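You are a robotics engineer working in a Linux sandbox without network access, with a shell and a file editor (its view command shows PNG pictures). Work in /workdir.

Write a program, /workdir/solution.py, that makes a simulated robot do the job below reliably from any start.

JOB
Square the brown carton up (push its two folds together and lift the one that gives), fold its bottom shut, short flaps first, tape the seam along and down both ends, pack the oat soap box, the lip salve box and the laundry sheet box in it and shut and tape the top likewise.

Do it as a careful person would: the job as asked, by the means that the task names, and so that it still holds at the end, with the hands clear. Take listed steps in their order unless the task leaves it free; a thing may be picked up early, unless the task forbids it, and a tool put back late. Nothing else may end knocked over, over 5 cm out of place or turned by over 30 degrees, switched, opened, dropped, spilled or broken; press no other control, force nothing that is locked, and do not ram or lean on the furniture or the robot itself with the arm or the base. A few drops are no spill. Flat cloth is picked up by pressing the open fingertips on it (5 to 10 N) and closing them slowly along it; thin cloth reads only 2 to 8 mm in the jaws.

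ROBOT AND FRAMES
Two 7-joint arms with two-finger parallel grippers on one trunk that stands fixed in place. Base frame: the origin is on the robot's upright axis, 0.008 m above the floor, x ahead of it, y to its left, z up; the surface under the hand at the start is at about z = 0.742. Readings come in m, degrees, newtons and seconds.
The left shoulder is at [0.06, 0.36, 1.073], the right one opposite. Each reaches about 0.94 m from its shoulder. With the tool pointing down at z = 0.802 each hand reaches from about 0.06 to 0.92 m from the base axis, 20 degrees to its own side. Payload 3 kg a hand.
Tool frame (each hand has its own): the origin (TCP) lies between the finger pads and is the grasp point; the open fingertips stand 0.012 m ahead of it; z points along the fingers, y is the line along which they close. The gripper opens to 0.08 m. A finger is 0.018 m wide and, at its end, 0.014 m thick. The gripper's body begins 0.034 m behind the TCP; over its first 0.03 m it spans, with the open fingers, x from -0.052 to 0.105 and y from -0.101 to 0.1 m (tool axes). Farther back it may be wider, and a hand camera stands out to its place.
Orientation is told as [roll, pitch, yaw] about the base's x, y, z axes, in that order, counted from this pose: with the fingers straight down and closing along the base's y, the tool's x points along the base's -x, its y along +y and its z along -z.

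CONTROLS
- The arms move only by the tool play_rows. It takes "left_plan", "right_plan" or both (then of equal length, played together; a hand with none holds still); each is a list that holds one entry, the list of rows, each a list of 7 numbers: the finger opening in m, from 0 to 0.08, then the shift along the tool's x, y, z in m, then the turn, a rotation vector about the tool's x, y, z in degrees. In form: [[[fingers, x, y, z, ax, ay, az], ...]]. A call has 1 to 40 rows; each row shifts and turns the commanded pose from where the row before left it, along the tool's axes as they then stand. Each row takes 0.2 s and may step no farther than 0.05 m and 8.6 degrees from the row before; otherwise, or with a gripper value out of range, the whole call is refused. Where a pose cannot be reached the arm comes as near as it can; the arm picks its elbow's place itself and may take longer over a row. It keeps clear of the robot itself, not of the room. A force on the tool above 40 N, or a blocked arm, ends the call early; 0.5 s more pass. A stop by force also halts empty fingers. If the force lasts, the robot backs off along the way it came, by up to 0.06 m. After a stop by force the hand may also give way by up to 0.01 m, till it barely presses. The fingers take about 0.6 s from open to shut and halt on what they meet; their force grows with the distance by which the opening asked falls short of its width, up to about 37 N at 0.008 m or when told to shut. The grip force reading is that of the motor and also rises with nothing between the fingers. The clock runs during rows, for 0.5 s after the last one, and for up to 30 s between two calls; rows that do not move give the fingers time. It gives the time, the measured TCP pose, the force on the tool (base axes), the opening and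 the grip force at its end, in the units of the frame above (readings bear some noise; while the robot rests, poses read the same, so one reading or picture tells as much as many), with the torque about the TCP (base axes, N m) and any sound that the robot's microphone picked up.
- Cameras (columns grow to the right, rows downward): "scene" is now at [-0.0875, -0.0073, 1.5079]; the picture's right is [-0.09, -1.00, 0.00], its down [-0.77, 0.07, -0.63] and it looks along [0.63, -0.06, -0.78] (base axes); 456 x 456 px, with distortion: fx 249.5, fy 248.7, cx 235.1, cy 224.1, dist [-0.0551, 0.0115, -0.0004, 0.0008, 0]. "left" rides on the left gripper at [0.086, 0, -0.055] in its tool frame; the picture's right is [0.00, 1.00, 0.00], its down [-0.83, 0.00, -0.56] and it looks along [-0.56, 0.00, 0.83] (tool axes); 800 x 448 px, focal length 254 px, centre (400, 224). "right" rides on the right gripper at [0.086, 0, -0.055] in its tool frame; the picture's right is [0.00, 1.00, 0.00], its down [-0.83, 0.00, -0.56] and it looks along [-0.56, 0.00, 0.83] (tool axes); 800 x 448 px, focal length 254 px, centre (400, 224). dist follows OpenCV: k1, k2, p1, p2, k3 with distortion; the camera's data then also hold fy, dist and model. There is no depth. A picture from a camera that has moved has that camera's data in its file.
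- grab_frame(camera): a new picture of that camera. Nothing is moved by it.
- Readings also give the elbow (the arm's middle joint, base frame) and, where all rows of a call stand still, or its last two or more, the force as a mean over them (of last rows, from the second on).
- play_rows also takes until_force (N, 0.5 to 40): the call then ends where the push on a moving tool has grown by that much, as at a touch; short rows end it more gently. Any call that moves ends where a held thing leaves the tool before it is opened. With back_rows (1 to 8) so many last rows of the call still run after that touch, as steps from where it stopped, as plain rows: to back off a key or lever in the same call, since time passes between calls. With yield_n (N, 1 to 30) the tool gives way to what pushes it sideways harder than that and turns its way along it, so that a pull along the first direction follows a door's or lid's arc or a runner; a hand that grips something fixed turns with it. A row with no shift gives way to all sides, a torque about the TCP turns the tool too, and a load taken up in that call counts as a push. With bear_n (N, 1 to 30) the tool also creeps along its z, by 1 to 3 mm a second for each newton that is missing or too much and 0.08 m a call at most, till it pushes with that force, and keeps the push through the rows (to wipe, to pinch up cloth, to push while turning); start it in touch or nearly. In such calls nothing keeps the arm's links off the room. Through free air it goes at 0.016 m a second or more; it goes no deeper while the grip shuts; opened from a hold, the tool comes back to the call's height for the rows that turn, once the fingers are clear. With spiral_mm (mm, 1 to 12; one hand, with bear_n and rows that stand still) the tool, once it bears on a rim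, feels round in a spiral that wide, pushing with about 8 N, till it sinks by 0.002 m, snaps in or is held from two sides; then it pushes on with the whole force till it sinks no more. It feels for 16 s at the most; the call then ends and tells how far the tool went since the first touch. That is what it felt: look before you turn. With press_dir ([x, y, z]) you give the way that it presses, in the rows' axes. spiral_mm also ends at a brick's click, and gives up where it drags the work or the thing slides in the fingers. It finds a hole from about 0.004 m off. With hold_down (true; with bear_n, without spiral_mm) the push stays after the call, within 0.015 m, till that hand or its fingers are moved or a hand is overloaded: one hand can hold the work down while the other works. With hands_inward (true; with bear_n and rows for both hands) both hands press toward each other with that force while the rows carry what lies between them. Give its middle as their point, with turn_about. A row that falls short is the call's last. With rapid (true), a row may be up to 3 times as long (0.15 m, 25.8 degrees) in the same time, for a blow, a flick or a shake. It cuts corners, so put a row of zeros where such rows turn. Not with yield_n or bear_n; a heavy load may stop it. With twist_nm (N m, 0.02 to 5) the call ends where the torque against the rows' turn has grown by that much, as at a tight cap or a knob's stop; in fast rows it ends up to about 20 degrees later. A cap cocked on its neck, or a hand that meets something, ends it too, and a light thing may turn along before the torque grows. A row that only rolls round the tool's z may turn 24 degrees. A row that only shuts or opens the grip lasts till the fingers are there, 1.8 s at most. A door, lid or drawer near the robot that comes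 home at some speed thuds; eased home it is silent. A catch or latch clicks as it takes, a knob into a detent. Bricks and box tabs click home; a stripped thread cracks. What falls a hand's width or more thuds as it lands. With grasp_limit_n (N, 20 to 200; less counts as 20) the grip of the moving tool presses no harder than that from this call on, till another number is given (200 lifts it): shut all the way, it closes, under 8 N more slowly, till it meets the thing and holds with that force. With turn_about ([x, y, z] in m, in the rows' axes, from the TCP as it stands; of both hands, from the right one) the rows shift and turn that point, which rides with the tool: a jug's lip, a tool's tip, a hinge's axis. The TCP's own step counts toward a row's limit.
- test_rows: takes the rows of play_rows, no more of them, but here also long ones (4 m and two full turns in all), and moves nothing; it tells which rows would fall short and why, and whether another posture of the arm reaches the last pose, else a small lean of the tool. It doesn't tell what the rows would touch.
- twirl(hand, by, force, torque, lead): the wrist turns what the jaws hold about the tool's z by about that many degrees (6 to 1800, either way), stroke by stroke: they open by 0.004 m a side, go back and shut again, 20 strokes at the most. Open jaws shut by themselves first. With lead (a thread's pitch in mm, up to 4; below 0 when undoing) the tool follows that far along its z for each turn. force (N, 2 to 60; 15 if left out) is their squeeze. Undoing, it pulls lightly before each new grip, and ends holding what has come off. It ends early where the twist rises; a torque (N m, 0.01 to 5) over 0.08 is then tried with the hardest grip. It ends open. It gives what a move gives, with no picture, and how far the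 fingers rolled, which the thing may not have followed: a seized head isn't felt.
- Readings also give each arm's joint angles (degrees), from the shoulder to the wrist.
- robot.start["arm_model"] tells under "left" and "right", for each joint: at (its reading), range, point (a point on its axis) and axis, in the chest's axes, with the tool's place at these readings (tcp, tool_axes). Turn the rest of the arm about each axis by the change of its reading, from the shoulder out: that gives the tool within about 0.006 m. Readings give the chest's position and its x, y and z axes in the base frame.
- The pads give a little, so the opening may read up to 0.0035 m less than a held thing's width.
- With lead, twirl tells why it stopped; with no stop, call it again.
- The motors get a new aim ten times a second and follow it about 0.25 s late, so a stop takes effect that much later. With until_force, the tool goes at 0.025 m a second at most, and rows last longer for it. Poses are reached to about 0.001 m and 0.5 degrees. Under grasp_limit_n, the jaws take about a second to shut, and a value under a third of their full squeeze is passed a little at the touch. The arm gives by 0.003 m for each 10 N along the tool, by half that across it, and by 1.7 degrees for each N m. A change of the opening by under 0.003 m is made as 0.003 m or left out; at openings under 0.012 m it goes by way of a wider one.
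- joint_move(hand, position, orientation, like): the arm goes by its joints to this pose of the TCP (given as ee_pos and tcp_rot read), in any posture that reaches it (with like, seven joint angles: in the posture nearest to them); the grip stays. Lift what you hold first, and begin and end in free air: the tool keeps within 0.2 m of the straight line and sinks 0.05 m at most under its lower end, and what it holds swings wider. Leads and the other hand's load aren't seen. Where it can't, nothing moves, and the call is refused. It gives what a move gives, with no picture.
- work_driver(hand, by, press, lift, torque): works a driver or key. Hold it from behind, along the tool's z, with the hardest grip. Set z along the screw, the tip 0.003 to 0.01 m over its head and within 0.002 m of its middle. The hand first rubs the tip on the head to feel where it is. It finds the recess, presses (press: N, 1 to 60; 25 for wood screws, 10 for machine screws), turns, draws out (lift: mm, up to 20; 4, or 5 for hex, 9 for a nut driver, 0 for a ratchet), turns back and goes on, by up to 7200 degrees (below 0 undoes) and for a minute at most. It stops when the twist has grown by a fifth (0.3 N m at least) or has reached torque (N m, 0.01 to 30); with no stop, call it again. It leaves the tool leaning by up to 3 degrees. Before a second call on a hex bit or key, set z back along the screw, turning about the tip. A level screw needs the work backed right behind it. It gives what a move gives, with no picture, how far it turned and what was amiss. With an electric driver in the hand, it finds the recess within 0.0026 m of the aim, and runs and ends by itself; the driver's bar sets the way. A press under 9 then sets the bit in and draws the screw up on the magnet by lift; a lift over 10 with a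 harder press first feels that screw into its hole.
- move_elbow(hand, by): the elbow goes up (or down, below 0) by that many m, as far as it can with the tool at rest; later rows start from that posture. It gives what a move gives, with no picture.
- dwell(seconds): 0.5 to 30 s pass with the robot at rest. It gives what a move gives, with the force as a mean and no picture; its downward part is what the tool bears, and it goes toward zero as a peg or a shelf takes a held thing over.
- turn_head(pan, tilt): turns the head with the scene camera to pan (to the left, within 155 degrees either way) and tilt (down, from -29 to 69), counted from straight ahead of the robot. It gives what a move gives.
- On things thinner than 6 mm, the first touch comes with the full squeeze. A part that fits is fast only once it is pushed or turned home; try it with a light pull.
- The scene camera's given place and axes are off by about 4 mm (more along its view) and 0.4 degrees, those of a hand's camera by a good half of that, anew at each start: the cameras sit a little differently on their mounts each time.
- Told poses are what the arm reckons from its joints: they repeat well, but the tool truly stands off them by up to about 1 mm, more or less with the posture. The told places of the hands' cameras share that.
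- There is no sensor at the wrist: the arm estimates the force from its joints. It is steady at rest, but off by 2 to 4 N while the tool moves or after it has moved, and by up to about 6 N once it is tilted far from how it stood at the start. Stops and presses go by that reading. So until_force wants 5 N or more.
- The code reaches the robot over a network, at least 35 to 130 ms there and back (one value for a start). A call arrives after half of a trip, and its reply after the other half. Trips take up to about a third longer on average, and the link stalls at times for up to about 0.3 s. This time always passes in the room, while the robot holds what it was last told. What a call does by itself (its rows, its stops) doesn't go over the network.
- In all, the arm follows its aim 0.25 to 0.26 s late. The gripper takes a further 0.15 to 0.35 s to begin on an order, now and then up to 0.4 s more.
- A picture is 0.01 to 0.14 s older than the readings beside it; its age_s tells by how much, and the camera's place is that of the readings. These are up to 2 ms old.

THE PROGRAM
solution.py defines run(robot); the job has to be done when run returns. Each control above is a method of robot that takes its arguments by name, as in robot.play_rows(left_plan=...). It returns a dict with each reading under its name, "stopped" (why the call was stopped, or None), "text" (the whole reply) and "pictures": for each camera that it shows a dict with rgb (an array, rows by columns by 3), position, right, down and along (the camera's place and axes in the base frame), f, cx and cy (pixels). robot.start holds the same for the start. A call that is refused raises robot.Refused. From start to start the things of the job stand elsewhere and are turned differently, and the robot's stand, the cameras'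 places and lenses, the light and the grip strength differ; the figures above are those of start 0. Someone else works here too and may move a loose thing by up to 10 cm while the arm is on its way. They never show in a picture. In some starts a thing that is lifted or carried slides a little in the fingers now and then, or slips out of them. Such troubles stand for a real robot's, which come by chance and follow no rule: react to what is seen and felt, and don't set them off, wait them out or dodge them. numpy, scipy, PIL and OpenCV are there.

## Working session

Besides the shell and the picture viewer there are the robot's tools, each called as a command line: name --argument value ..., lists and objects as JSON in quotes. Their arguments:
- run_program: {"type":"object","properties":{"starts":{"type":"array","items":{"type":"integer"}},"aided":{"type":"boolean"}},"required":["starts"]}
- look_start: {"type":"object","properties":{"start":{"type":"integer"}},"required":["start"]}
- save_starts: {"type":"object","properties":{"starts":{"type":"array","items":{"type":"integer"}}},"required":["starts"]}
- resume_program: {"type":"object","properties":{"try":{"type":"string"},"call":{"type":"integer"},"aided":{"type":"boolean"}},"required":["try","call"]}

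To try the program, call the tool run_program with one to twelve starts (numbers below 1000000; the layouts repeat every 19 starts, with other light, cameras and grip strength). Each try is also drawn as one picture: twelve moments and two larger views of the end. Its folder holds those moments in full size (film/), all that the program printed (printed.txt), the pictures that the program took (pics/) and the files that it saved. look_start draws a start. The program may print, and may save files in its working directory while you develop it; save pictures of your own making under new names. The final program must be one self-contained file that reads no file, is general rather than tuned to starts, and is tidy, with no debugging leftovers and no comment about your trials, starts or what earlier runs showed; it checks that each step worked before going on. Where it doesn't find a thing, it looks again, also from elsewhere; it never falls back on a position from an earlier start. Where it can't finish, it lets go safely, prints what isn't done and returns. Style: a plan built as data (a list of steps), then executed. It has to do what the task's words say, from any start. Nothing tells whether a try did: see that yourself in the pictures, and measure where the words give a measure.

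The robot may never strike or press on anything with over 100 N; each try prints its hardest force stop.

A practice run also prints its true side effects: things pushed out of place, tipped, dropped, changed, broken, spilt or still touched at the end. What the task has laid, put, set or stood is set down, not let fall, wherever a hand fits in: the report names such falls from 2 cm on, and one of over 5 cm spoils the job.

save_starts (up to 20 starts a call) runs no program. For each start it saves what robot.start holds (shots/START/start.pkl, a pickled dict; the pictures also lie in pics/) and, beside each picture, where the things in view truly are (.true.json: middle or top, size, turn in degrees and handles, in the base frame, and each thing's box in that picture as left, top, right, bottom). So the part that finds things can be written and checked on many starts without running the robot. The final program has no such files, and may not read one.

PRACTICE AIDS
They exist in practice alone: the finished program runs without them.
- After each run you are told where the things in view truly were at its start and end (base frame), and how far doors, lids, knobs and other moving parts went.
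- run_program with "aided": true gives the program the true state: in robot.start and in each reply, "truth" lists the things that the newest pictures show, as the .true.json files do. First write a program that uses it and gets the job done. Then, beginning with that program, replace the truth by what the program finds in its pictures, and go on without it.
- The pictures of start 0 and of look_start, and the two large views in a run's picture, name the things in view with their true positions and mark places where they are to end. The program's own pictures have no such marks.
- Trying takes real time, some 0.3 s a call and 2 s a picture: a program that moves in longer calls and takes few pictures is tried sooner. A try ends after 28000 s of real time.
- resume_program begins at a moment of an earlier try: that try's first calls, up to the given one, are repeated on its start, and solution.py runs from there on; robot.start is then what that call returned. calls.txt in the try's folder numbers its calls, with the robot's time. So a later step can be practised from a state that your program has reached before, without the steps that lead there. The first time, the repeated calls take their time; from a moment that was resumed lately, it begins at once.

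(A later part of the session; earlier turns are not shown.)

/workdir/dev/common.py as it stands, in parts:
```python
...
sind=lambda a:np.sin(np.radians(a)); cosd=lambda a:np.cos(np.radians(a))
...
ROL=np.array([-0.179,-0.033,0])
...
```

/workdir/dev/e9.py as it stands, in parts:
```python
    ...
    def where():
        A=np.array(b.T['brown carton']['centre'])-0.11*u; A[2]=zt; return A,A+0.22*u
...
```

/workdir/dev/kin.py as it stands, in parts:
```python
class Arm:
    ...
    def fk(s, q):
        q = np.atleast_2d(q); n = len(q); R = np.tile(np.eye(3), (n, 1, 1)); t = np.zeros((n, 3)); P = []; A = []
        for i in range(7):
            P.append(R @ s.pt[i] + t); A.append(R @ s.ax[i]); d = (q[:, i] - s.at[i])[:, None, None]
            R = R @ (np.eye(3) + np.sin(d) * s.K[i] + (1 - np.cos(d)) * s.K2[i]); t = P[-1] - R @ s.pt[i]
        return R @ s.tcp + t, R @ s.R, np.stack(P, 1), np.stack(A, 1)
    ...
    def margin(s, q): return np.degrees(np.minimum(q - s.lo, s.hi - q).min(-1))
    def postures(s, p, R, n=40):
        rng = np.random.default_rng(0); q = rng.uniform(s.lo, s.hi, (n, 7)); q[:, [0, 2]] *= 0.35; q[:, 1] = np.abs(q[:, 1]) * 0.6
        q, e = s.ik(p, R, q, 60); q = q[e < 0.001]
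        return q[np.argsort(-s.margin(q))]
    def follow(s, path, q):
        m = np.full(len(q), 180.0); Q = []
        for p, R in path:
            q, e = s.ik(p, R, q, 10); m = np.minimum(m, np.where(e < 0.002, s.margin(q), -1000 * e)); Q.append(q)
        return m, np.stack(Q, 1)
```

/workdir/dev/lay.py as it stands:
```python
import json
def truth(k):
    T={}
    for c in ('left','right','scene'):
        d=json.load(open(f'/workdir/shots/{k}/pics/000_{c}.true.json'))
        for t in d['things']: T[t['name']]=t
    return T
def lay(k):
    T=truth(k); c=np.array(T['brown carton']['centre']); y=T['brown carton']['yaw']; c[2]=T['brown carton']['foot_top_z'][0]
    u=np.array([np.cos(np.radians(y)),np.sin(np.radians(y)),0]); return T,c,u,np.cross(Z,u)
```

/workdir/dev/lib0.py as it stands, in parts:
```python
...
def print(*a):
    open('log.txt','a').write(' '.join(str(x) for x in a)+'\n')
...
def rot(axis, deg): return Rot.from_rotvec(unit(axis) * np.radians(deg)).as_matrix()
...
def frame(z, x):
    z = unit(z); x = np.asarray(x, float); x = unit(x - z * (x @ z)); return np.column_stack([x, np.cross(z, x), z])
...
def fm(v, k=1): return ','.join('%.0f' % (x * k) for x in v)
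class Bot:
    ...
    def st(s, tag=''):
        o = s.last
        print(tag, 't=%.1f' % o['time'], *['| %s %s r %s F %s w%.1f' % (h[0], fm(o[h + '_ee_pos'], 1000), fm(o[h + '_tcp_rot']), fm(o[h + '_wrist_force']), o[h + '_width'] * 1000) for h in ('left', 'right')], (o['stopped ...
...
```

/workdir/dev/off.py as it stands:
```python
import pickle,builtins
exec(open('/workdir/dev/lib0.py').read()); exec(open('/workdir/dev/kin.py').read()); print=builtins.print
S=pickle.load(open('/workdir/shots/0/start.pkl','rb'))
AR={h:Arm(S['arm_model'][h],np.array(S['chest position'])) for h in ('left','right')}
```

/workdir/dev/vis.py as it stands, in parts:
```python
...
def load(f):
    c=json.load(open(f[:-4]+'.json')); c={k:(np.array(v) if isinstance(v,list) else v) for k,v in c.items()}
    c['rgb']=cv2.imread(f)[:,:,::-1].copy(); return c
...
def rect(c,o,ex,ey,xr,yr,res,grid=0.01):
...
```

View /workdir/m.png

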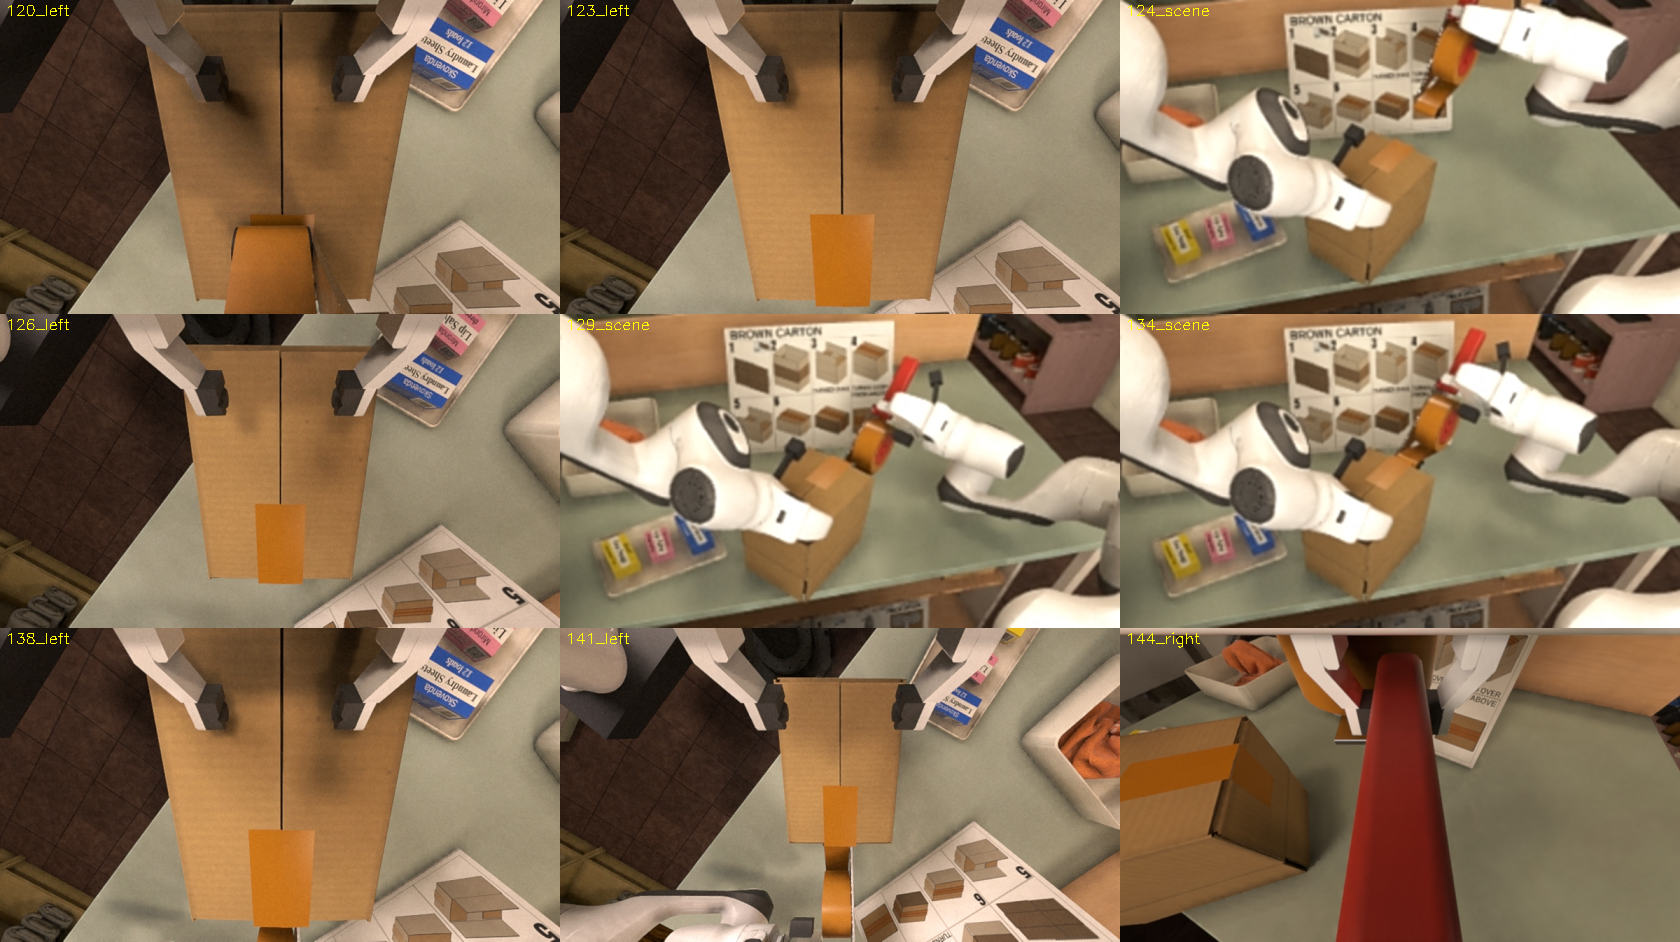

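```bash
cd /workdir && cat > /tmp/a.py <<'E'
exec(open('/workdir/dev/off.py').read()); exec(open('/workdir/dev/common.py').read())
for h in AR: print(h,np.degrees(AR[h].lo).round(),np.degrees(AR[h].hi).round(),AR[h].ax[[0,6]].round(2))
zt=0.75
def gunp(c,u,gam,dl,flip):
    G=frame(np.cross(Z,u),-u*cosd(gam)+Z*sind(gam)); R=G@rot([0,1,0],-dl)
    if flip: R=R@rot(Z,180)
    return c-G@ROL,R
def best(h,path):
    A=AR[h]; q=A.postures(*path[0],30)
    if not len(q): return -99,None
    q=q[:10]; m,Qs=A.follow(path,q)
    el=np.array([A.fk(x)[2][:,3,2].min() for x in Qs]); m=np.where(el>1.12,m,np.minimum(m,0)-1); i=m.argmax(); return m[i],Qs[i]
for dl,flip in ((0,0),(15,0),(25,1)):
  print('delta',dl,flip)
  for az in (30,45,60,75):
    v=np.array([cosd(az),sind(az),0]); u=np.cross(v,Z); out=[]
    for x in (0.55,0.62,0.69):
      for y in (-0.05,-0.15,-0.25):
        M=np.array([x,y,zt]); o=[]
        for hz in (0.178,0.104):
            path=[gunp(M+a*u+(hz+z)*Z,u,g,dl,flip) for a,z,g in ((0.14,-0.05,115),(0.122,0,115),(0.11,0.012,90),(0.03,0.012,75),(-0.05,0.012,60),(-0.11,0.012,45),(-0.122,0,30),(-0.14,-0.05,30))]
            m,q=best('right',path); o.append(m)
        out.append('%3d/%3d'%tuple(o))
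      out.append('|')
    print(az,*out)
E
time python3 /tmp/a.py
```

```text
left [-164.  -99. -164.    6. -164.  -33. -209.] [164.  99. 164. 174. 164. 179. 119.] [[ 0.  0. -1.]
 [ 0. -0.  1.]]
right [-164.  -99. -164.    6. -164.  -33. -209.] [164.  99. 164. 174. 164. 179. 119.] [[ 0.  0.  1.]
 [ 0.  0. -1.]]
delta 0 0
30 -289/-169 -293/-225 -44/-117 | -205/-132 -225/-131 -66/-137 | -201/-192 -158/-109 -93/-65 |
45 -216/-159 -73/-164 -63/-22 | -66/-89 -120/-71 -26/-32 | -104/-62 -59/-25   0/  4 |
60 -92/-76   0/-30 -130/-98 | -31/ -8   4/  7   0/  2 |   4/  8  12/ 17  13/ 13 |
75   4/  6 -92/-49 -344/-109 |  12/ 15   2/  6 -11/  3 | -99/-99 -99/-99 -99/-99 |
delta 15 0
30  -1/ -1 -57/ -1   5/ -1 |  -1/ -1  14/ -1 -55/-283 |  17/ -1   5/ -1 -39/-219 |
45 -20/-153 -18/-107 -48/-216 | -28/-255 -36/-218 -99/-165 | -99/-221 -87/-163 -111/-101 |
60 -45/-118 -97/-169 -149/-119 | -97/-139 -94/-91   0/  0 | -106/-94 -40/-25   9/ -1 |
75 -69/-73 -101/-82 -432/-386 |   0/  0   1/  2 -77/-34 | -99/-99 -99/-99 -99/-99 |
delta 25 1
30  25/ -1  11/ -1  -1/ -1 |  -2/ -1   1/ -1  -1/-22 |   3/ -1  -1/-18 -80/-11 |
45  -1/-27  -1/ -4  -1/-20 | -113/-102  -1/-25 -16/-56 |  -1/-21 -55/-102 -34/-89 |
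60  -1/-24 -18/-63 -73/-165 | -16/-68 -48/-132 -70/-120 | -96/-133 -60/-138 -27/-65 |
75 -65/-159 -109/-156 -262/-326 | -57/-106   0/-48 -120/-106 | -99/-99 -99/-99 -99/-99 |
real	0m7.520s
user	0m7.601s
sys	0m0.048s
```

```bash
cd /workdir && python3 - <<'E'
s=open('/tmp/a.py').read(); s=s[:s.index('for dl,flip in')]
open('/tmp/b.py','w').write(s+'''
for dl,flip,az in ((0,1,60),(25,1,45),(25,1,60),(0,0,75)):
    print(dl,flip,az)
    v=np.array([cosd(az),sind(az),0]); u=np.cross(v,Z); M=np.array([0.62,-0.15,zt]); hz=0.178
    for a,z,g in ((0.14,-0.05,115),(0.11,0.012,90),(-0.05,0.012,60),(-0.14,-0.05,30)):
        p,R=gunp(M+a*u+(hz+z)*Z,u,g,dl,flip); q=AR['right'].postures(p,R,80)
        el=AR['right'].fk(q)[2][:,3] if len(q) else []
        o=np.argsort([-e[2] for e in el])
        print('  ',g,fm(p,1000),*['[%s] m%.0f el %s'%(fm(np.degrees(q[i])),AR['right'].margin(q[i]),fm(el[i],100)) for i in ([0,o[0]] if len(q) else [])])
''')
E
python3 /tmp/b.py
```

```text
left [-164.  -99. -164.    6. -164.  -33. -209.] [164.  99. 164. 174. 164. 179. 119.] [[ 0.  0. -1.]
 [ 0. -0.  1.]]
right [-164.  -99. -164.    6. -164.  -33. -209.] [164.  99. 164. 174. 164. 179. 119.] [[ 0.  0.  1.]
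 [ 0.  0. -1.]]
0 1 60
   115 833,-273,1026 [-8,40,3,89,105,70,-107] m59 el 32,-39,126 [-8,40,3,89,105,70,-107] m59 el 32,-39,126
   90 744,-222,1119 [-41,23,46,111,99,55,-135] m63 el 23,-43,134 [-2,17,1,111,109,67,-132] m55 el 23,-36,135
   60 524,-95,1112 [53,-15,-33,147,128,52,-182] m27 el 9,-40,140 [22,-13,-3,148,129,57,-177] m26 el 7,-36,140
   30 379,-11,996 [117,-54,-90,159,152,44,82] m12 el 25,-55,126 [93,-14,-56,163,156,63,119] m0 el 13,-39,139
25 1 45
   115 794,-324,1026 [-6,28,-0,99,87,55,-93] m71 el 28,-38,131 [-7,28,1,99,86,55,-93] m71 el 28,-39,131
   90 721,-251,1119 [-27,7,34,117,90,32,-113] m57 el 18,-37,138 [2,6,4,117,92,35,-113] m57 el 18,-35,138
   60 542,-72,1112 [-69,64,103,141,-136,39,51] m28 el 23,-59,123 [-38,-30,70,136,143,20,-152] m21 el -0,-22,136
   30 423,47,996 [88,-0,-33,146,-137,50,94] m25 el 11,-29,139 [88,-0,-33,146,-137,50,94] m25 el 11,-29,139
25 1 60
   115 833,-273,1026 [-5,41,-0,79,76,68,-87] m58 el 33,-38,126 [-5,41,-0,79,76,68,-87] m58 el 33,-38,126
   90 744,-222,1119 [38,17,-39,107,90,58,-111] m67 el 21,-31,136 [3,14,-0,107,82,50,-110] m67 el 21,-35,136
   60 524,-95,1112 [36,-16,-5,140,130,18,-171] m34 el 6,-37,140 [30,-16,1,141,130,19,-170] m33 el 5,-36,140
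   30 379,-11,996 [88,-17,-40,160,-162,49,97] m2 el 11,-39,139 [51,-13,0,160,-162,45,108] m2 el 7,-35,140
0 0 75
   115 857,-214,1026 [-8,53,8,69,91,76,83] m36 el 36,-39,120 [-3,52,0,69,96,80,83] m36 el 36,-38,120
   90 758,-187,1119 [-18,27,21,99,91,72,54] m65 el 27,-40,132 [-3,26,3,99,97,78,54] m65 el 27,-37,132
   60 513,-121,1112 [-90,43,108,145,91,37,5] m29 el 14,-56,132 [6,-11,3,147,108,74,11] m27 el 8,-35,140
   30 351,-78,996 [93,-44,-77,167,117,42,-61] m7 el 15,-56,131 [21,-15,2,171,126,76,-41] m3 el 6,-36,140
```

```bash
cd /workdir && cat > dev/st.py <<'E'
exec(open('/workdir/dev/off.py').read()); exec(open('/workdir/dev/common.py').read())
zt=0.75
def gunp(c,u,gam,dl=0,flip=0):
    G=frame(np.cross(Z,u),-u*cosd(gam)+Z*sind(gam)); R=G@rot([0,1,0],-dl)
    if flip: R=R@rot(Z,180)
    return c-G@ROL,R
def dense(path,d=0.03,a=6):
    out=[path[0][:2]]
    for g in path[1:]:
        p,R=out[-1]; rv=Rot.from_matrix(R.T@g[1]).as_rotvec(); n=int(max(np.linalg.norm(g[0]-p)/d,np.degrees(np.linalg.norm(rv))/a))+1
        out+=[(p+(g[0]-p)*i/n,R@Rot.from_rotvec(rv*i/n).as_matrix()) for i in range(1,n+1)]
    return out
def best(h,path):
    A=AR[h]; path=dense(path); q=A.postures(*path[0],40)
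    if not len(q): return -99,None
    q=q[:20]; m,Qs=A.follow(path,q)
    el=np.array([A.fk(x)[2][:,3,2].min() for x in Qs]); m=np.where(el>1.05,m,np.minimum(m,0)-1); i=m.argmax(); return max(m[i],-98),Qs[i]
E
cat > /tmp/a.py <<'E'
import sys
exec(open('/workdir/dev/st.py').read())
dl=int(sys.argv[1])
for az in (-30,-15,0,15,30,45,60,75):
    v=np.array([cosd(az),sind(az),0]); u=np.cross(v,Z); out=[]
    for x in (0.56,0.62,0.68):
      for y in (-0.03,-0.12,-0.21):
        M=np.array([x,y,zt]); o=[]
        for hz in (0.178,0.104):
            path=[gunp(M+a*u+(hz+z)*Z,u,g,dl) for a,z,g in ((0.135,-0.05,110),(0.122,0,110),(0.11,0.012,90),(0.03,0.012,80),(-0.05,0.012,70),(-0.11,0.012,55),(-0.122,0,35),(-0.135,-0.05,35))]
            m,q=best('right',path); o.append(m)
        out.append('%3d/%3d'%tuple(o))
      out.append('|')
    print(dl,az,*out)
E
(python3 /tmp/a.py 0 > /tmp/o0 & python3 /tmp/a.py 15 > /tmp/o1; wait); cat /tmp/o0 /tmp/o1
```

```text
0 -30  11/ -6   5/  7   3/  3 | -34/-44  15/ 16  11/ 11 | -72/-81  -8/-24  20/ 19 |
0 -15  15/ 17   9/ 10 -99/  2 |  23/ 21  15/ 19 -99/  1 |  -6/-23  12/ 13 -99/  2 |
0 0   5/  3 -99/-49 -98/-80 |   1/  3 -99/-57 -99/-84 |   0/  3 -99/-99 -99/-85 |
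0 15 -99/-76 -57/-93 -80/-97 | -99/-80 -72/-97 -86/-98 | -99/-84 -98/-96 -98/-98 |
0 30 -98/-98 -98/-98 -98/-89 | -98/-98 -98/-97 -98/-92 | -98/-98 -98/-95 -65/-76 |
0 45 -77/-93 -63/-70 -81/-41 | -57/-83 -94/-52 -39/-19 | -77/-63 -74/-34 -24/  0 |
0 60 -72/-30  -6/-26   0/-27 | -33/  0   7/ 10   8/  9 |   3/  6  11/ 17  13/ 17 |
0 75  12/ 12   3/  4 -98/-62 |  19/ 21  11/ 12   1/  6 |  25/ 21  19/ 18  11/ 14 |
15 -30 -43/-49   7/  8   4/  3 | -75/-79  -3/-13  14/ 12 | -98/-98 -46/-53  21/ 17 |
15 -15  16/ 15  10/  6   1/-99 |  -5/-14  10/  4   1/-99 | -45/-56  10/  4   2/-99 |
15 0   4/-99   0/-99   4/-29 |   3/-99   0/-99   3/-35 |   3/-99   1/-99   4/-65 |
15 15   1/-98   8/-14  14/ -1 |   3/-98   9/ -8  13/ -1 |   5/-98  12/  0  15/ -1 |
15 30  13/ -1  16/ -1  17/  3 |  17/ -1  16/ -1  11/  2 |  17/ -1  16/  4   2/  1 |
15 45  16/  3   3/  0  -1/-96 |   6/  2 -17/-98 -20/-98 | -80/-98  -1/-98 -76/-98 |
15 60  -1/-90 -78/-98 -72/-65 | -66/-98 -80/-90 -11/-15 | -98/-95 -44/-38   5/  4 |
15 75 -43/-49  -8/ -8 -98/-98 |   2/  1   6/  7 -15/  0 | -99/-99  14/-99 -99/-99 |
```

```bash
cd /workdir && sed -i 's/el>1.05/el>1.0/' dev/st.py && cat > /tmp/a.py <<'E'
import sys
exec(open('/workdir/dev/st.py').read())
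for dl,flip in eval(sys.argv[1]):
  for az in (20,30,40,50,60):
    v=np.array([cosd(az),sind(az),0]); u=np.cross(v,Z); out=[]
    for x in (0.56,0.62,0.68):
      for y in (-0.03,-0.12,-0.21):
        M=np.array([x,y,zt]); o=[]
        for hz in (0.178,0.104):
            path=[gunp(M+a*u+(hz+z)*Z,u,g,dl,flip) for a,z,g in ((0.135,-0.05,110),(0.122,0,110),(0.11,0.012,90),(0.03,0.012,80),(-0.05,0.012,70),(-0.11,0.012,55),(-0.122,0,35),(-0.135,-0.05,35))]
            m,q=best('right',path); o.append(m)
            if (x,y,hz)==(0.56,-0.12,0.104): qq=q
        out.append('%3d/%3d'%tuple(o))
      out.append('|')
    print(dl,flip,az,*out,*([fm(np.degrees(qq[i])) for i in (0,-1)] if qq is not None else []))
E
(python3 /tmp/a.py "[(28,1),(15,0)]" > /tmp/o0 & python3 /tmp/a.py "[(28,0),(40,0)]" > /tmp/o1; wait); cat /tmp/o0 /tmp/o1
```

```text
28 1 20  22/ 13  28/ 16  26/ 22 |  24/ 15  31/ 18  29/ 27 |  28/ 17  31/ 23   9/ 11 | -88,82,77,130,-132,15,66 8,46,62,121,-122,93,76
28 1 30  30/ 18  30/ 27  22/ 11 |  32/ 23   8/ 14  17/  7 |  30/ 27  15/ 12  -6/  2 | -75,69,68,121,-106,-3,47 1,41,67,133,-128,88,78
28 1 40  10/ 24  18/  8  13/  4 |  13/  9  14/-66  12/  3 |  23/ 11   7/  3   9/-76 | -38,25,40,119,92,34,-113 -34,-90,111,127,136,-1,-91
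28 1 50  15/-98  13/  3   5/ -7 | -17/  0   9/  0   1/-28 |  11/  3   4/-51  -3/-45 | -20,27,22,111,84,45,-107 -22,-95,109,139,158,12,-111
28 1 60  10/  0   2/-19 -15/-66 |   4/-98  -3/-43 -20/-98 | -43/-30 -10/-67 -10/-83 | -35,40,43,103,59,41,-97 -9,-99,113,152,164,25,-113
15 0 20   4/-29  12/  3  15/  4 |   7/-28  13/  4  17/  4 |  10/  0  17/  5  16/  4 | -91,95,78,130,-161,17,-98 13,37,52,127,-132,85,-95
15 0 30  13/  3  16/  4  17/  3 |  17/  5  16/  4  11/  2 |  17/  6  16/  4   2/  1 | -82,94,76,119,-140,5,-119 4,32,58,137,-139,81,-92
15 0 40  16/  4  12/  2   6/ -2 |  16/  4   4/  1 -25/-98 |   6/  4 -98/-98  -9/-98 | -66,79,67,104,-129,-15,-118 -6,28,66,147,-149,76,-88
15 0 50   5/  1   5/-75 -59/-98 | -18/-98  -4/-96 -86/-98 |   1/-98 -66/-98 -74/-73 | -24,29,24,113,100,50,58 -15,-99,112,144,164,23,64
15 0 60   0/-90 -78/-98 -72/-65 | -66/-98 -80/-90 -11/-15 | -98/-95 -44/-38   5/  4 | 35,42,-45,105,115,84,70 63,-3,-6,166,164,65,-59
28 0 20  29/ 18  33/ 22  26/ 23 |  33/ 21  32/ 26  30/ 27 |  34/ 26  34/ 30  27/ 25 | -86,76,76,128,-137,11,-105 15,39,54,121,-117,87,-101
28 0 30  29/ 26   9/ 22  23/  6 |  14/ 29  28/ 13  19/  9 |  32/ 27  23/ 19  16/ 13 | -72,64,65,117,-117,-8,-118 7,33,59,133,-123,82,-98
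28 0 40  30/ 27  21/ 16  15/  9 |  23/ 19  17/ 12  11/  6 |  21/ 14  15/  9   6/  1 | -75,83,75,121,-67,11,-183 -3,27,67,143,-130,75,-94
28 0 50  17/ 13  13/  7   3/ -9 |  15/  9   7/  2   0/-29 |   8/  3   1/-98 -29/-98 | -70,90,81,113,-56,23,-201 -19,21,80,153,-140,69,-90
28 0 60   8/  3   1/-20 -24/-70 |   1/-98 -13/-46 -34/-98 | -98/-98 -19/-98 -31/-79 | -33,39,40,102,61,43,82 -9,-99,113,152,164,25,66
40 0 20  39/ 35  35/ 34  30/ 28 |  38/ 35  40/ 36  33/ 27 |  37/ 35  41/ 34  31/ 30 | -84,62,73,131,-98,7,-132 20,40,51,114,-104,89,-106
40 0 30  40/ 32  34/ 30  24/ 21 |  41/ 35  30/ 29  23/ 19 |  35/ 33  28/ 25  20/ 17 | -79,69,74,127,-71,13,-167 -56,-40,115,127,-70,32,-104
40 0 40  31/ 30  23/ 20  17/ 20 |  28/ 25  20/ 18  21/ 19 |  23/ 19  15/ 20  16/ 17 | -74,78,79,119,-60,24,-186 -50,-30,112,136,-93,33,-90
40 0 50  21/ 18  18/ 13  22/ 11 |  15/ 21   9/ 14  16/  6 |   8/ 15  12/ 13   8/-98 | 52,48,-66,107,103,81,86 150,78,-69,133,139,-3,75
40 0 60  14/  6  18/  8  10/ -3 |   3/  3  12/  1   5/-18 |   5/  6   0/-98   0/-31 | -23,35,30,99,50,47,94 -17,-83,108,146,156,11,61
```

```bash
cd /workdir && cat > /tmp/c.py <<'E'
exec(open('/workdir/dev/off.py').read()); exec(open('/workdir/dev/vis.py').read()); exec(open('/workdir/dev/lay.py').read())
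ims=[]
for k in range(19):
    T=truth(k); z=[t['foot_top_z'][0] for n,t in T.items() if 'foot_top_z' in t]; zt=min(z) if z else 0.75
    c=load(f'shots/{k}/pics/000_scene.png')
    im=rect(c,[0,0,zt],[0,-1,0],[1,0,0],(-0.5,0.8),(0.3,1.05),0.0033,grid=0)
    for x in np.arange(0.4,1.01,0.1): cv2.line(im,(0,int((1.05-x)/0.0033)),(400,int((1.05-x)/0.0033)),(255,255,0) if abs(x-0.6)<0.01 else (150,150,0),1)
    for y in np.arange(-0.4,0.8,0.2): cv2.line(im,(int((y+0.5)/0.0033),0),(int((y+0.5)/0.0033),300),(255,255,0) if abs(y)<0.01 else (150,150,0),1)
    cv2.putText(im,str(k),(5,20),0,0.7,(0,255,255),2); ims.append(im)
ims.append(ims[0]*0)
cv2.imwrite('m.png',np.vstack([np.hstack(ims[r:r+4]) for r in range(0,20,4)]))
E
python3 /tmp/c.py; cat > /tmp/a.py <<'E'
import sys
exec(open('/workdir/dev/st.py').read())
for az in eval(sys.argv[1]):
    v=np.array([cosd(az),sind(az),0]); u=np.cross(v,Z); out=[]
    for x in (0.53,0.56,0.59,0.62,0.65):
      for y in (-0.03,-0.12,-0.21):
        M=np.array([x,y,zt]); o=[]
        for hz in (0.178,0.104):
            path=[gunp(M+a*u+(hz+z)*Z,u,g) for a,z,g in ((0.135,-0.05,102),(0.122,0,102),(0.11,0.012,90),(0.03,0.012,80),(-0.05,0.012,70),(-0.11,0.012,60),(-0.122,0,40),(-0.135,-0.05,40))]
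            m,q=best('right',path); o.append(m)
        out.append('%3d'%min(o))
      out.append('|')
    print(az,*out)
E
(python3 /tmp/a.py "(68,75,82)" > /tmp/o0 & python3 /tmp/a.py "(90,98,106)" > /tmp/o1; wait); cat /tmp/o0 /tmp/o1
```

```text
68  -3   2 -98 |   4   6 -42 |   8  10   0 |  11  14   7 |  15  18  12 |
75  10   1 -98 |  13   4 -69 |  17   8   0 |  20  12   5 |  24  16  10 |
82   8 -16 -98 |  11   2 -57 |  15   6   0 |  19  10   5 |  22  15  10 |
90   6 -61 -28 |   9   0   1 |  13   5   6 |  15  10  11 | -99  15  16 |
98   3   0   5 |   7   5   9 |  12  10  14 | -99  15  18 | -99 -99 -99 |
106   7   8  13 |  12  13  18 | -99  17  22 | -99 -99 -99 | -99 -99 -99 |
```

View /workdir/m.png

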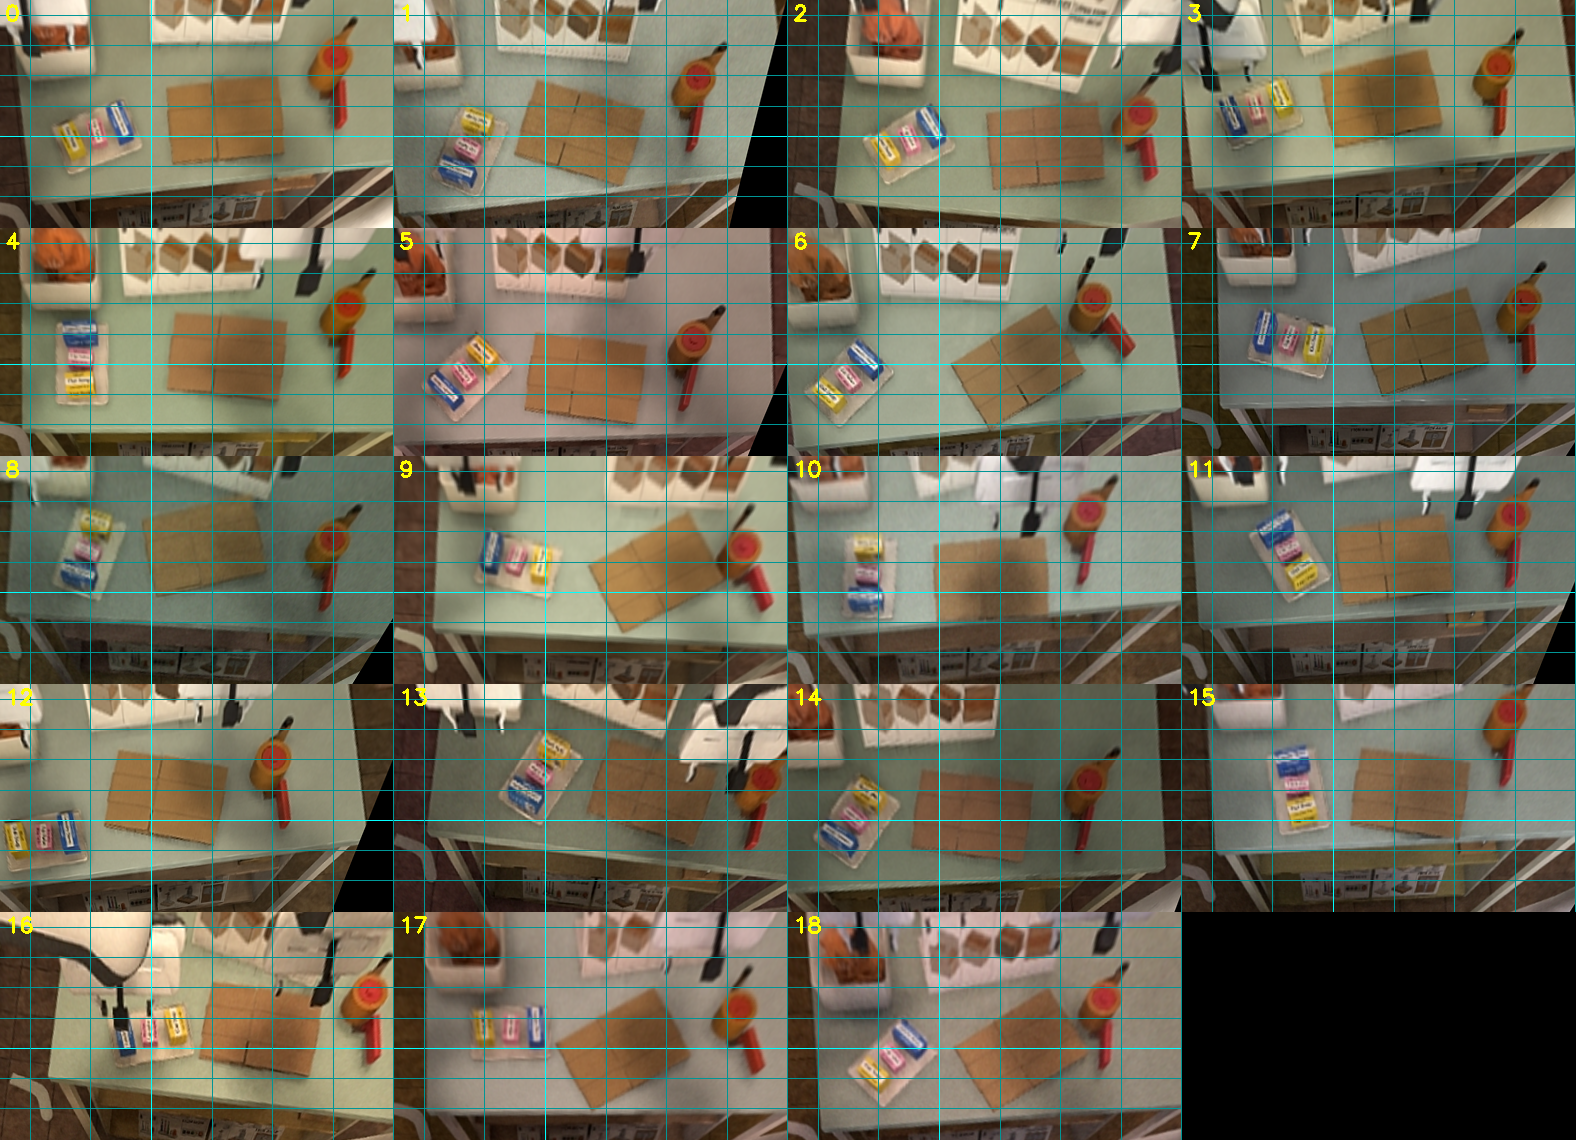

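```bash
cd /workdir && ls && ls dev runs && cat dev/lib0.py dev/common.py
```

```text
dev
last.sh
m.png
m_r.png
m_scene.png
mont.py
pics
runs
shots
show.py
solution.py
start0
dev:
common.py
e1.py
e10.py
e11.py
e12.py
e2.py
e3.py
e4.py
e5.py
e6.py
e7.py
e8.py
e9.py
kin.py
lay.py
lib0.py
off.py
st.py
vis.py

runs:
002_start0
003_start0
004_start0
005_start0
006_start0
007_start0
008_start0
009_start0
010_start0
011_start0
012_start0
013_start0
014_start0
015_start0
016_start0
017_start0
018_start0
019_start0
020_start0
021_start0
import numpy as np, cv2, json, time
from scipy.spatial.transform import Rotation as Rot, Slerp
np.set_printoptions(precision=4, suppress=True, linewidth=200)
def print(*a):
    open('log.txt','a').write(' '.join(str(x) for x in a)+'\n')
R0 = np.diag([-1.0, 1.0, -1.0])
Z = np.array([0, 0, 1.0])
def unit(v):
    v = np.asarray(v, float); return v / np.linalg.norm(v)
def rot(axis, deg): return Rot.from_rotvec(unit(axis) * np.radians(deg)).as_matrix()
def rpy(r, p, y): return Rot.from_euler('xyz', [r, p, y], degrees=True).as_matrix() @ R0
def to_rpy(R): return Rot.from_matrix(R @ R0.T).as_euler('xyz', degrees=True)
def frame(z, x):
    z = unit(z); x = np.asarray(x, float); x = unit(x - z * (x @ z)); return np.column_stack([x, np.cross(z, x), z])
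CAM_P = np.array([0.086, 0, -0.055]); CAM_R = np.column_stack([[0, 1, 0], [-0.827, 0, -0.562], [-0.562, 0, 0.827]])
def cam_pose(eye, target, down):
    a = unit(np.subtract(target, eye)); d = np.asarray(down, float); d = unit(d - a * (d @ a))
    R = np.column_stack([np.cross(d, a), d, a]) @ CAM_R.T
    R = Rot.from_matrix(R).as_matrix()
    return np.asarray(eye) - R @ CAM_P, R
def fm(v, k=1): return ','.join('%.0f' % (x * k) for x in v)
class Bot:
    def __init__(s, robot):
        s.r = robot; s.last = robot.start; s.cmd = {}; s.w = {}; s.T = {}
        s.note(robot.start)
        for h in ('left', 'right'):
            s.cmd[h] = s.pose(h); s.w[h] = s.last[h + '_width']
            if s.last[h + '_finger_force'] > 5: s.w[h] = 0.0
    def note(s, o):
        if 'left_ee_pos' in o: s.last = o
        tr = o.get('truth')
        if tr:
            if isinstance(tr, dict): tr = tr.get('things', [])
            for t in tr: s.T[t['name']] = t
        return o
    def pose(s, h): return np.array(s.last[h + '_ee_pos']), rpy(*s.last[h + '_tcp_rot'])
    def F(s, h): return np.array(s.last[h + '_wrist_force'])
    def st(s, tag=''):
        o = s.last
        print(tag, 't=%.1f' % o['time'], *['| %s %s r %s F %s w%.1f' % (h[0], fm(o[h + '_ee_pos'], 1000), fm(o[h + '_tcp_rot']), fm(o[h + '_wrist_force']), o[h + '_width'] * 1000) for h in ('left', 'right')], (o['stopped'] or '')[:30])
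    def play(s, seq, **kw):
        n = len(next(iter(seq.values())))
        for i in range(0, n, 40):
            args = {}
            for h, ps in seq.items():
                p, R = s.cmd[h]; rows = []
                for q, Q, w in ps[i:i + 40]:
                    rows.append([float(w)] + (R.T @ (q - p)).tolist() + Rot.from_matrix(R.T @ Q).as_rotvec(degrees=True).tolist()); p, R = q, Q
                args[h + '_plan'] = [rows]; s.cmd[h] = (p, R); s.w[h] = w
            o = s.note(s.r.play_rows(**args, **kw))
            if o['stopped'] or kw.get('bear_n') or kw.get('yield_n'):
                for h in seq: s.cmd[h] = s.pose(h)
            if o['stopped']:
                print('STOP', o['stopped'][:110])
                if 'passed its limit' in o['stopped'] and not kw.get('until_force'): s.st(); s.tr('scene left right'); raise SystemExit
                return o
            extra = [l for l in o['text'].split('\n') if not l.startswith(('time', 'left_', 'right_', 'chest', 'head', 'stops so', 'left joints', 'right joints'))]
            if extra: print('TEXT', extra)
            for h in seq:
                if h + ' hand out of reach' in o['text']: print('SHORT', h); s.cmd[h] = s.pose(h)
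        return o
    def go(s, left=None, right=None, v=0.04, a=8.0, **kw):
        paths = {h: (g if isinstance(g, list) else [g]) for h, g in (('left', left), ('right', right)) if g is not None}
        seq = {h: [] for h in paths}; cur = {h: (*s.cmd[h], s.w[h]) for h in paths}
        for k in range(max(len(p) for p in paths.values())):
            tg = {}; n = 1
            for h, P in paths.items():
                g = tuple(P[min(k, len(P) - 1)]) + (None, None)
                tg[h] = tuple(c if x is None else (np.asarray(x, float)) for c, x in zip(cur[h], g))
                n = max(n, int(np.ceil(np.linalg.norm(tg[h][0] - cur[h][0]) / v - 1e-6)), int(np.ceil(np.degrees(Rot.from_matrix(cur[h][1].T @ tg[h][1]).magnitude()) / a - 1e-6)))
            for h in paths:
                rv = Rot.from_matrix(cur[h][1].T @ tg[h][1]).as_rotvec()
                for i in range(1, n + 1):
                    seq[h].append((cur[h][0] + (tg[h][0] - cur[h][0]) * i / n, cur[h][1] @ Rot.from_rotvec(rv * i / n).as_matrix(), float(tg[h][2])))
            cur = tg
        return s.play(seq, **kw)
    def grip(s, h, w, **kw): return s.go(**{h: (None, None, w)}, **kw)
    def jm(s, h, p, R, like=None):
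        kw = {} if like is None else {'like': [float(x) for x in like]}
        o = s.note(s.r.joint_move(hand=h, position=[float(x) for x in p], orientation=to_rpy(R).tolist(), **kw)); s.cmd[h] = s.pose(h); return o
    def pic(s, c): return s.note(s.r.grab_frame(camera=c))['pictures'][c]
    def tr(s, cam='scene', full=False, gun=False):
        s.T = {}
        for c in cam.split(): s.pic(c)
        out = []
        for n, t in s.T.items():
            if 'now' in t: out.append('%s=%g' % (''.join(w[0] for w in n.split()[2:4])[::-1], t['now']))
        print('   ', ' '.join(sorted(out)), *[(n[:3], *[v for k, v in s.T[n].items() if k in ('centre', 'yaw', 'tilt')]) for n in ('brown carton', 'red tape gun')[:1 + gun] if n in s.T])
        if full:
            for n, t in s.T.items(): print('      ', t)

def pad():
    print('.' * 2600)
TIP=np.array([0.009,0,0.012])
sind=lambda a:np.sin(np.radians(a)); cosd=lambda a:np.cos(np.radians(a))
def lean(n,o,beta):
    return frame(-(n*cosd(beta)+o*sind(beta)),o*cosd(beta)-n*sind(beta))
def at(p,R,w=None,tip=TIP): return (p-R@tip,R,w)
def Q(b,h): return fm(b.last[h+'_joint angles'])
def nm(b,n): return b.T.get('brown carton '+n)
def standing(b,zt):
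    P={n:np.array(nm(b,n)['centre']) for n in ('left wall','back wall') if nm(b,n)}; f=np.array(b.T['brown carton']['centre'])
    M=(f+P['back wall'])/2; u=unit((M-P['left wall'])*[1,1,0]); M[2]=zt; return M,u,np.cross(Z,u)
def short_pose(M,e,x,hz,phi,r=0.04,le=28,gap=0.0):
    # e: outward; x: camera side
    z=-Z*cosd(le)-e*sind(le); R=frame(z,x); side=-e*cosd(le)+Z*sind(le)
    d=Z*cosd(phi)-e*sind(phi); n=e*cosd(phi)+Z*sind(phi)
    c=M+0.11*e+hz*Z+r*d+(0.0018+gap+0.007*abs(side@n))*n
    return (c-0.047*side-0.012*z,R,0.08)
def long_pose(M,e,hz,phi,r=0.05,le=15,gap=0.0,w=0.07):
    z=-Z*cosd(le)-e*sind(le); R=frame(z,e); side=-R[:,0]
    d=Z*cosd(phi)-e*sind(phi); n=e*cosd(phi)+Z*sind(phi)
    c=M+0.0765*e+hz*Z+r*d+(0.0018+gap+0.009*abs(side@n))*n
    return (c-0.012*z,R,w)
ROL=np.array([-0.179,-0.033,0])
def gun_pose(c,u,gam):
    R=frame(np.cross(Z,u),-u*cosd(gam)+Z*sind(gam)); return (c-R@ROL,R,0.0)
def hold_pose(M,u,du,z,le=50,w=0.07):
    R=frame(-Z*cosd(le)+u*sind(le),u); return at(M+du*u+z*Z,R,w,TIP*[-1,1,1])
```

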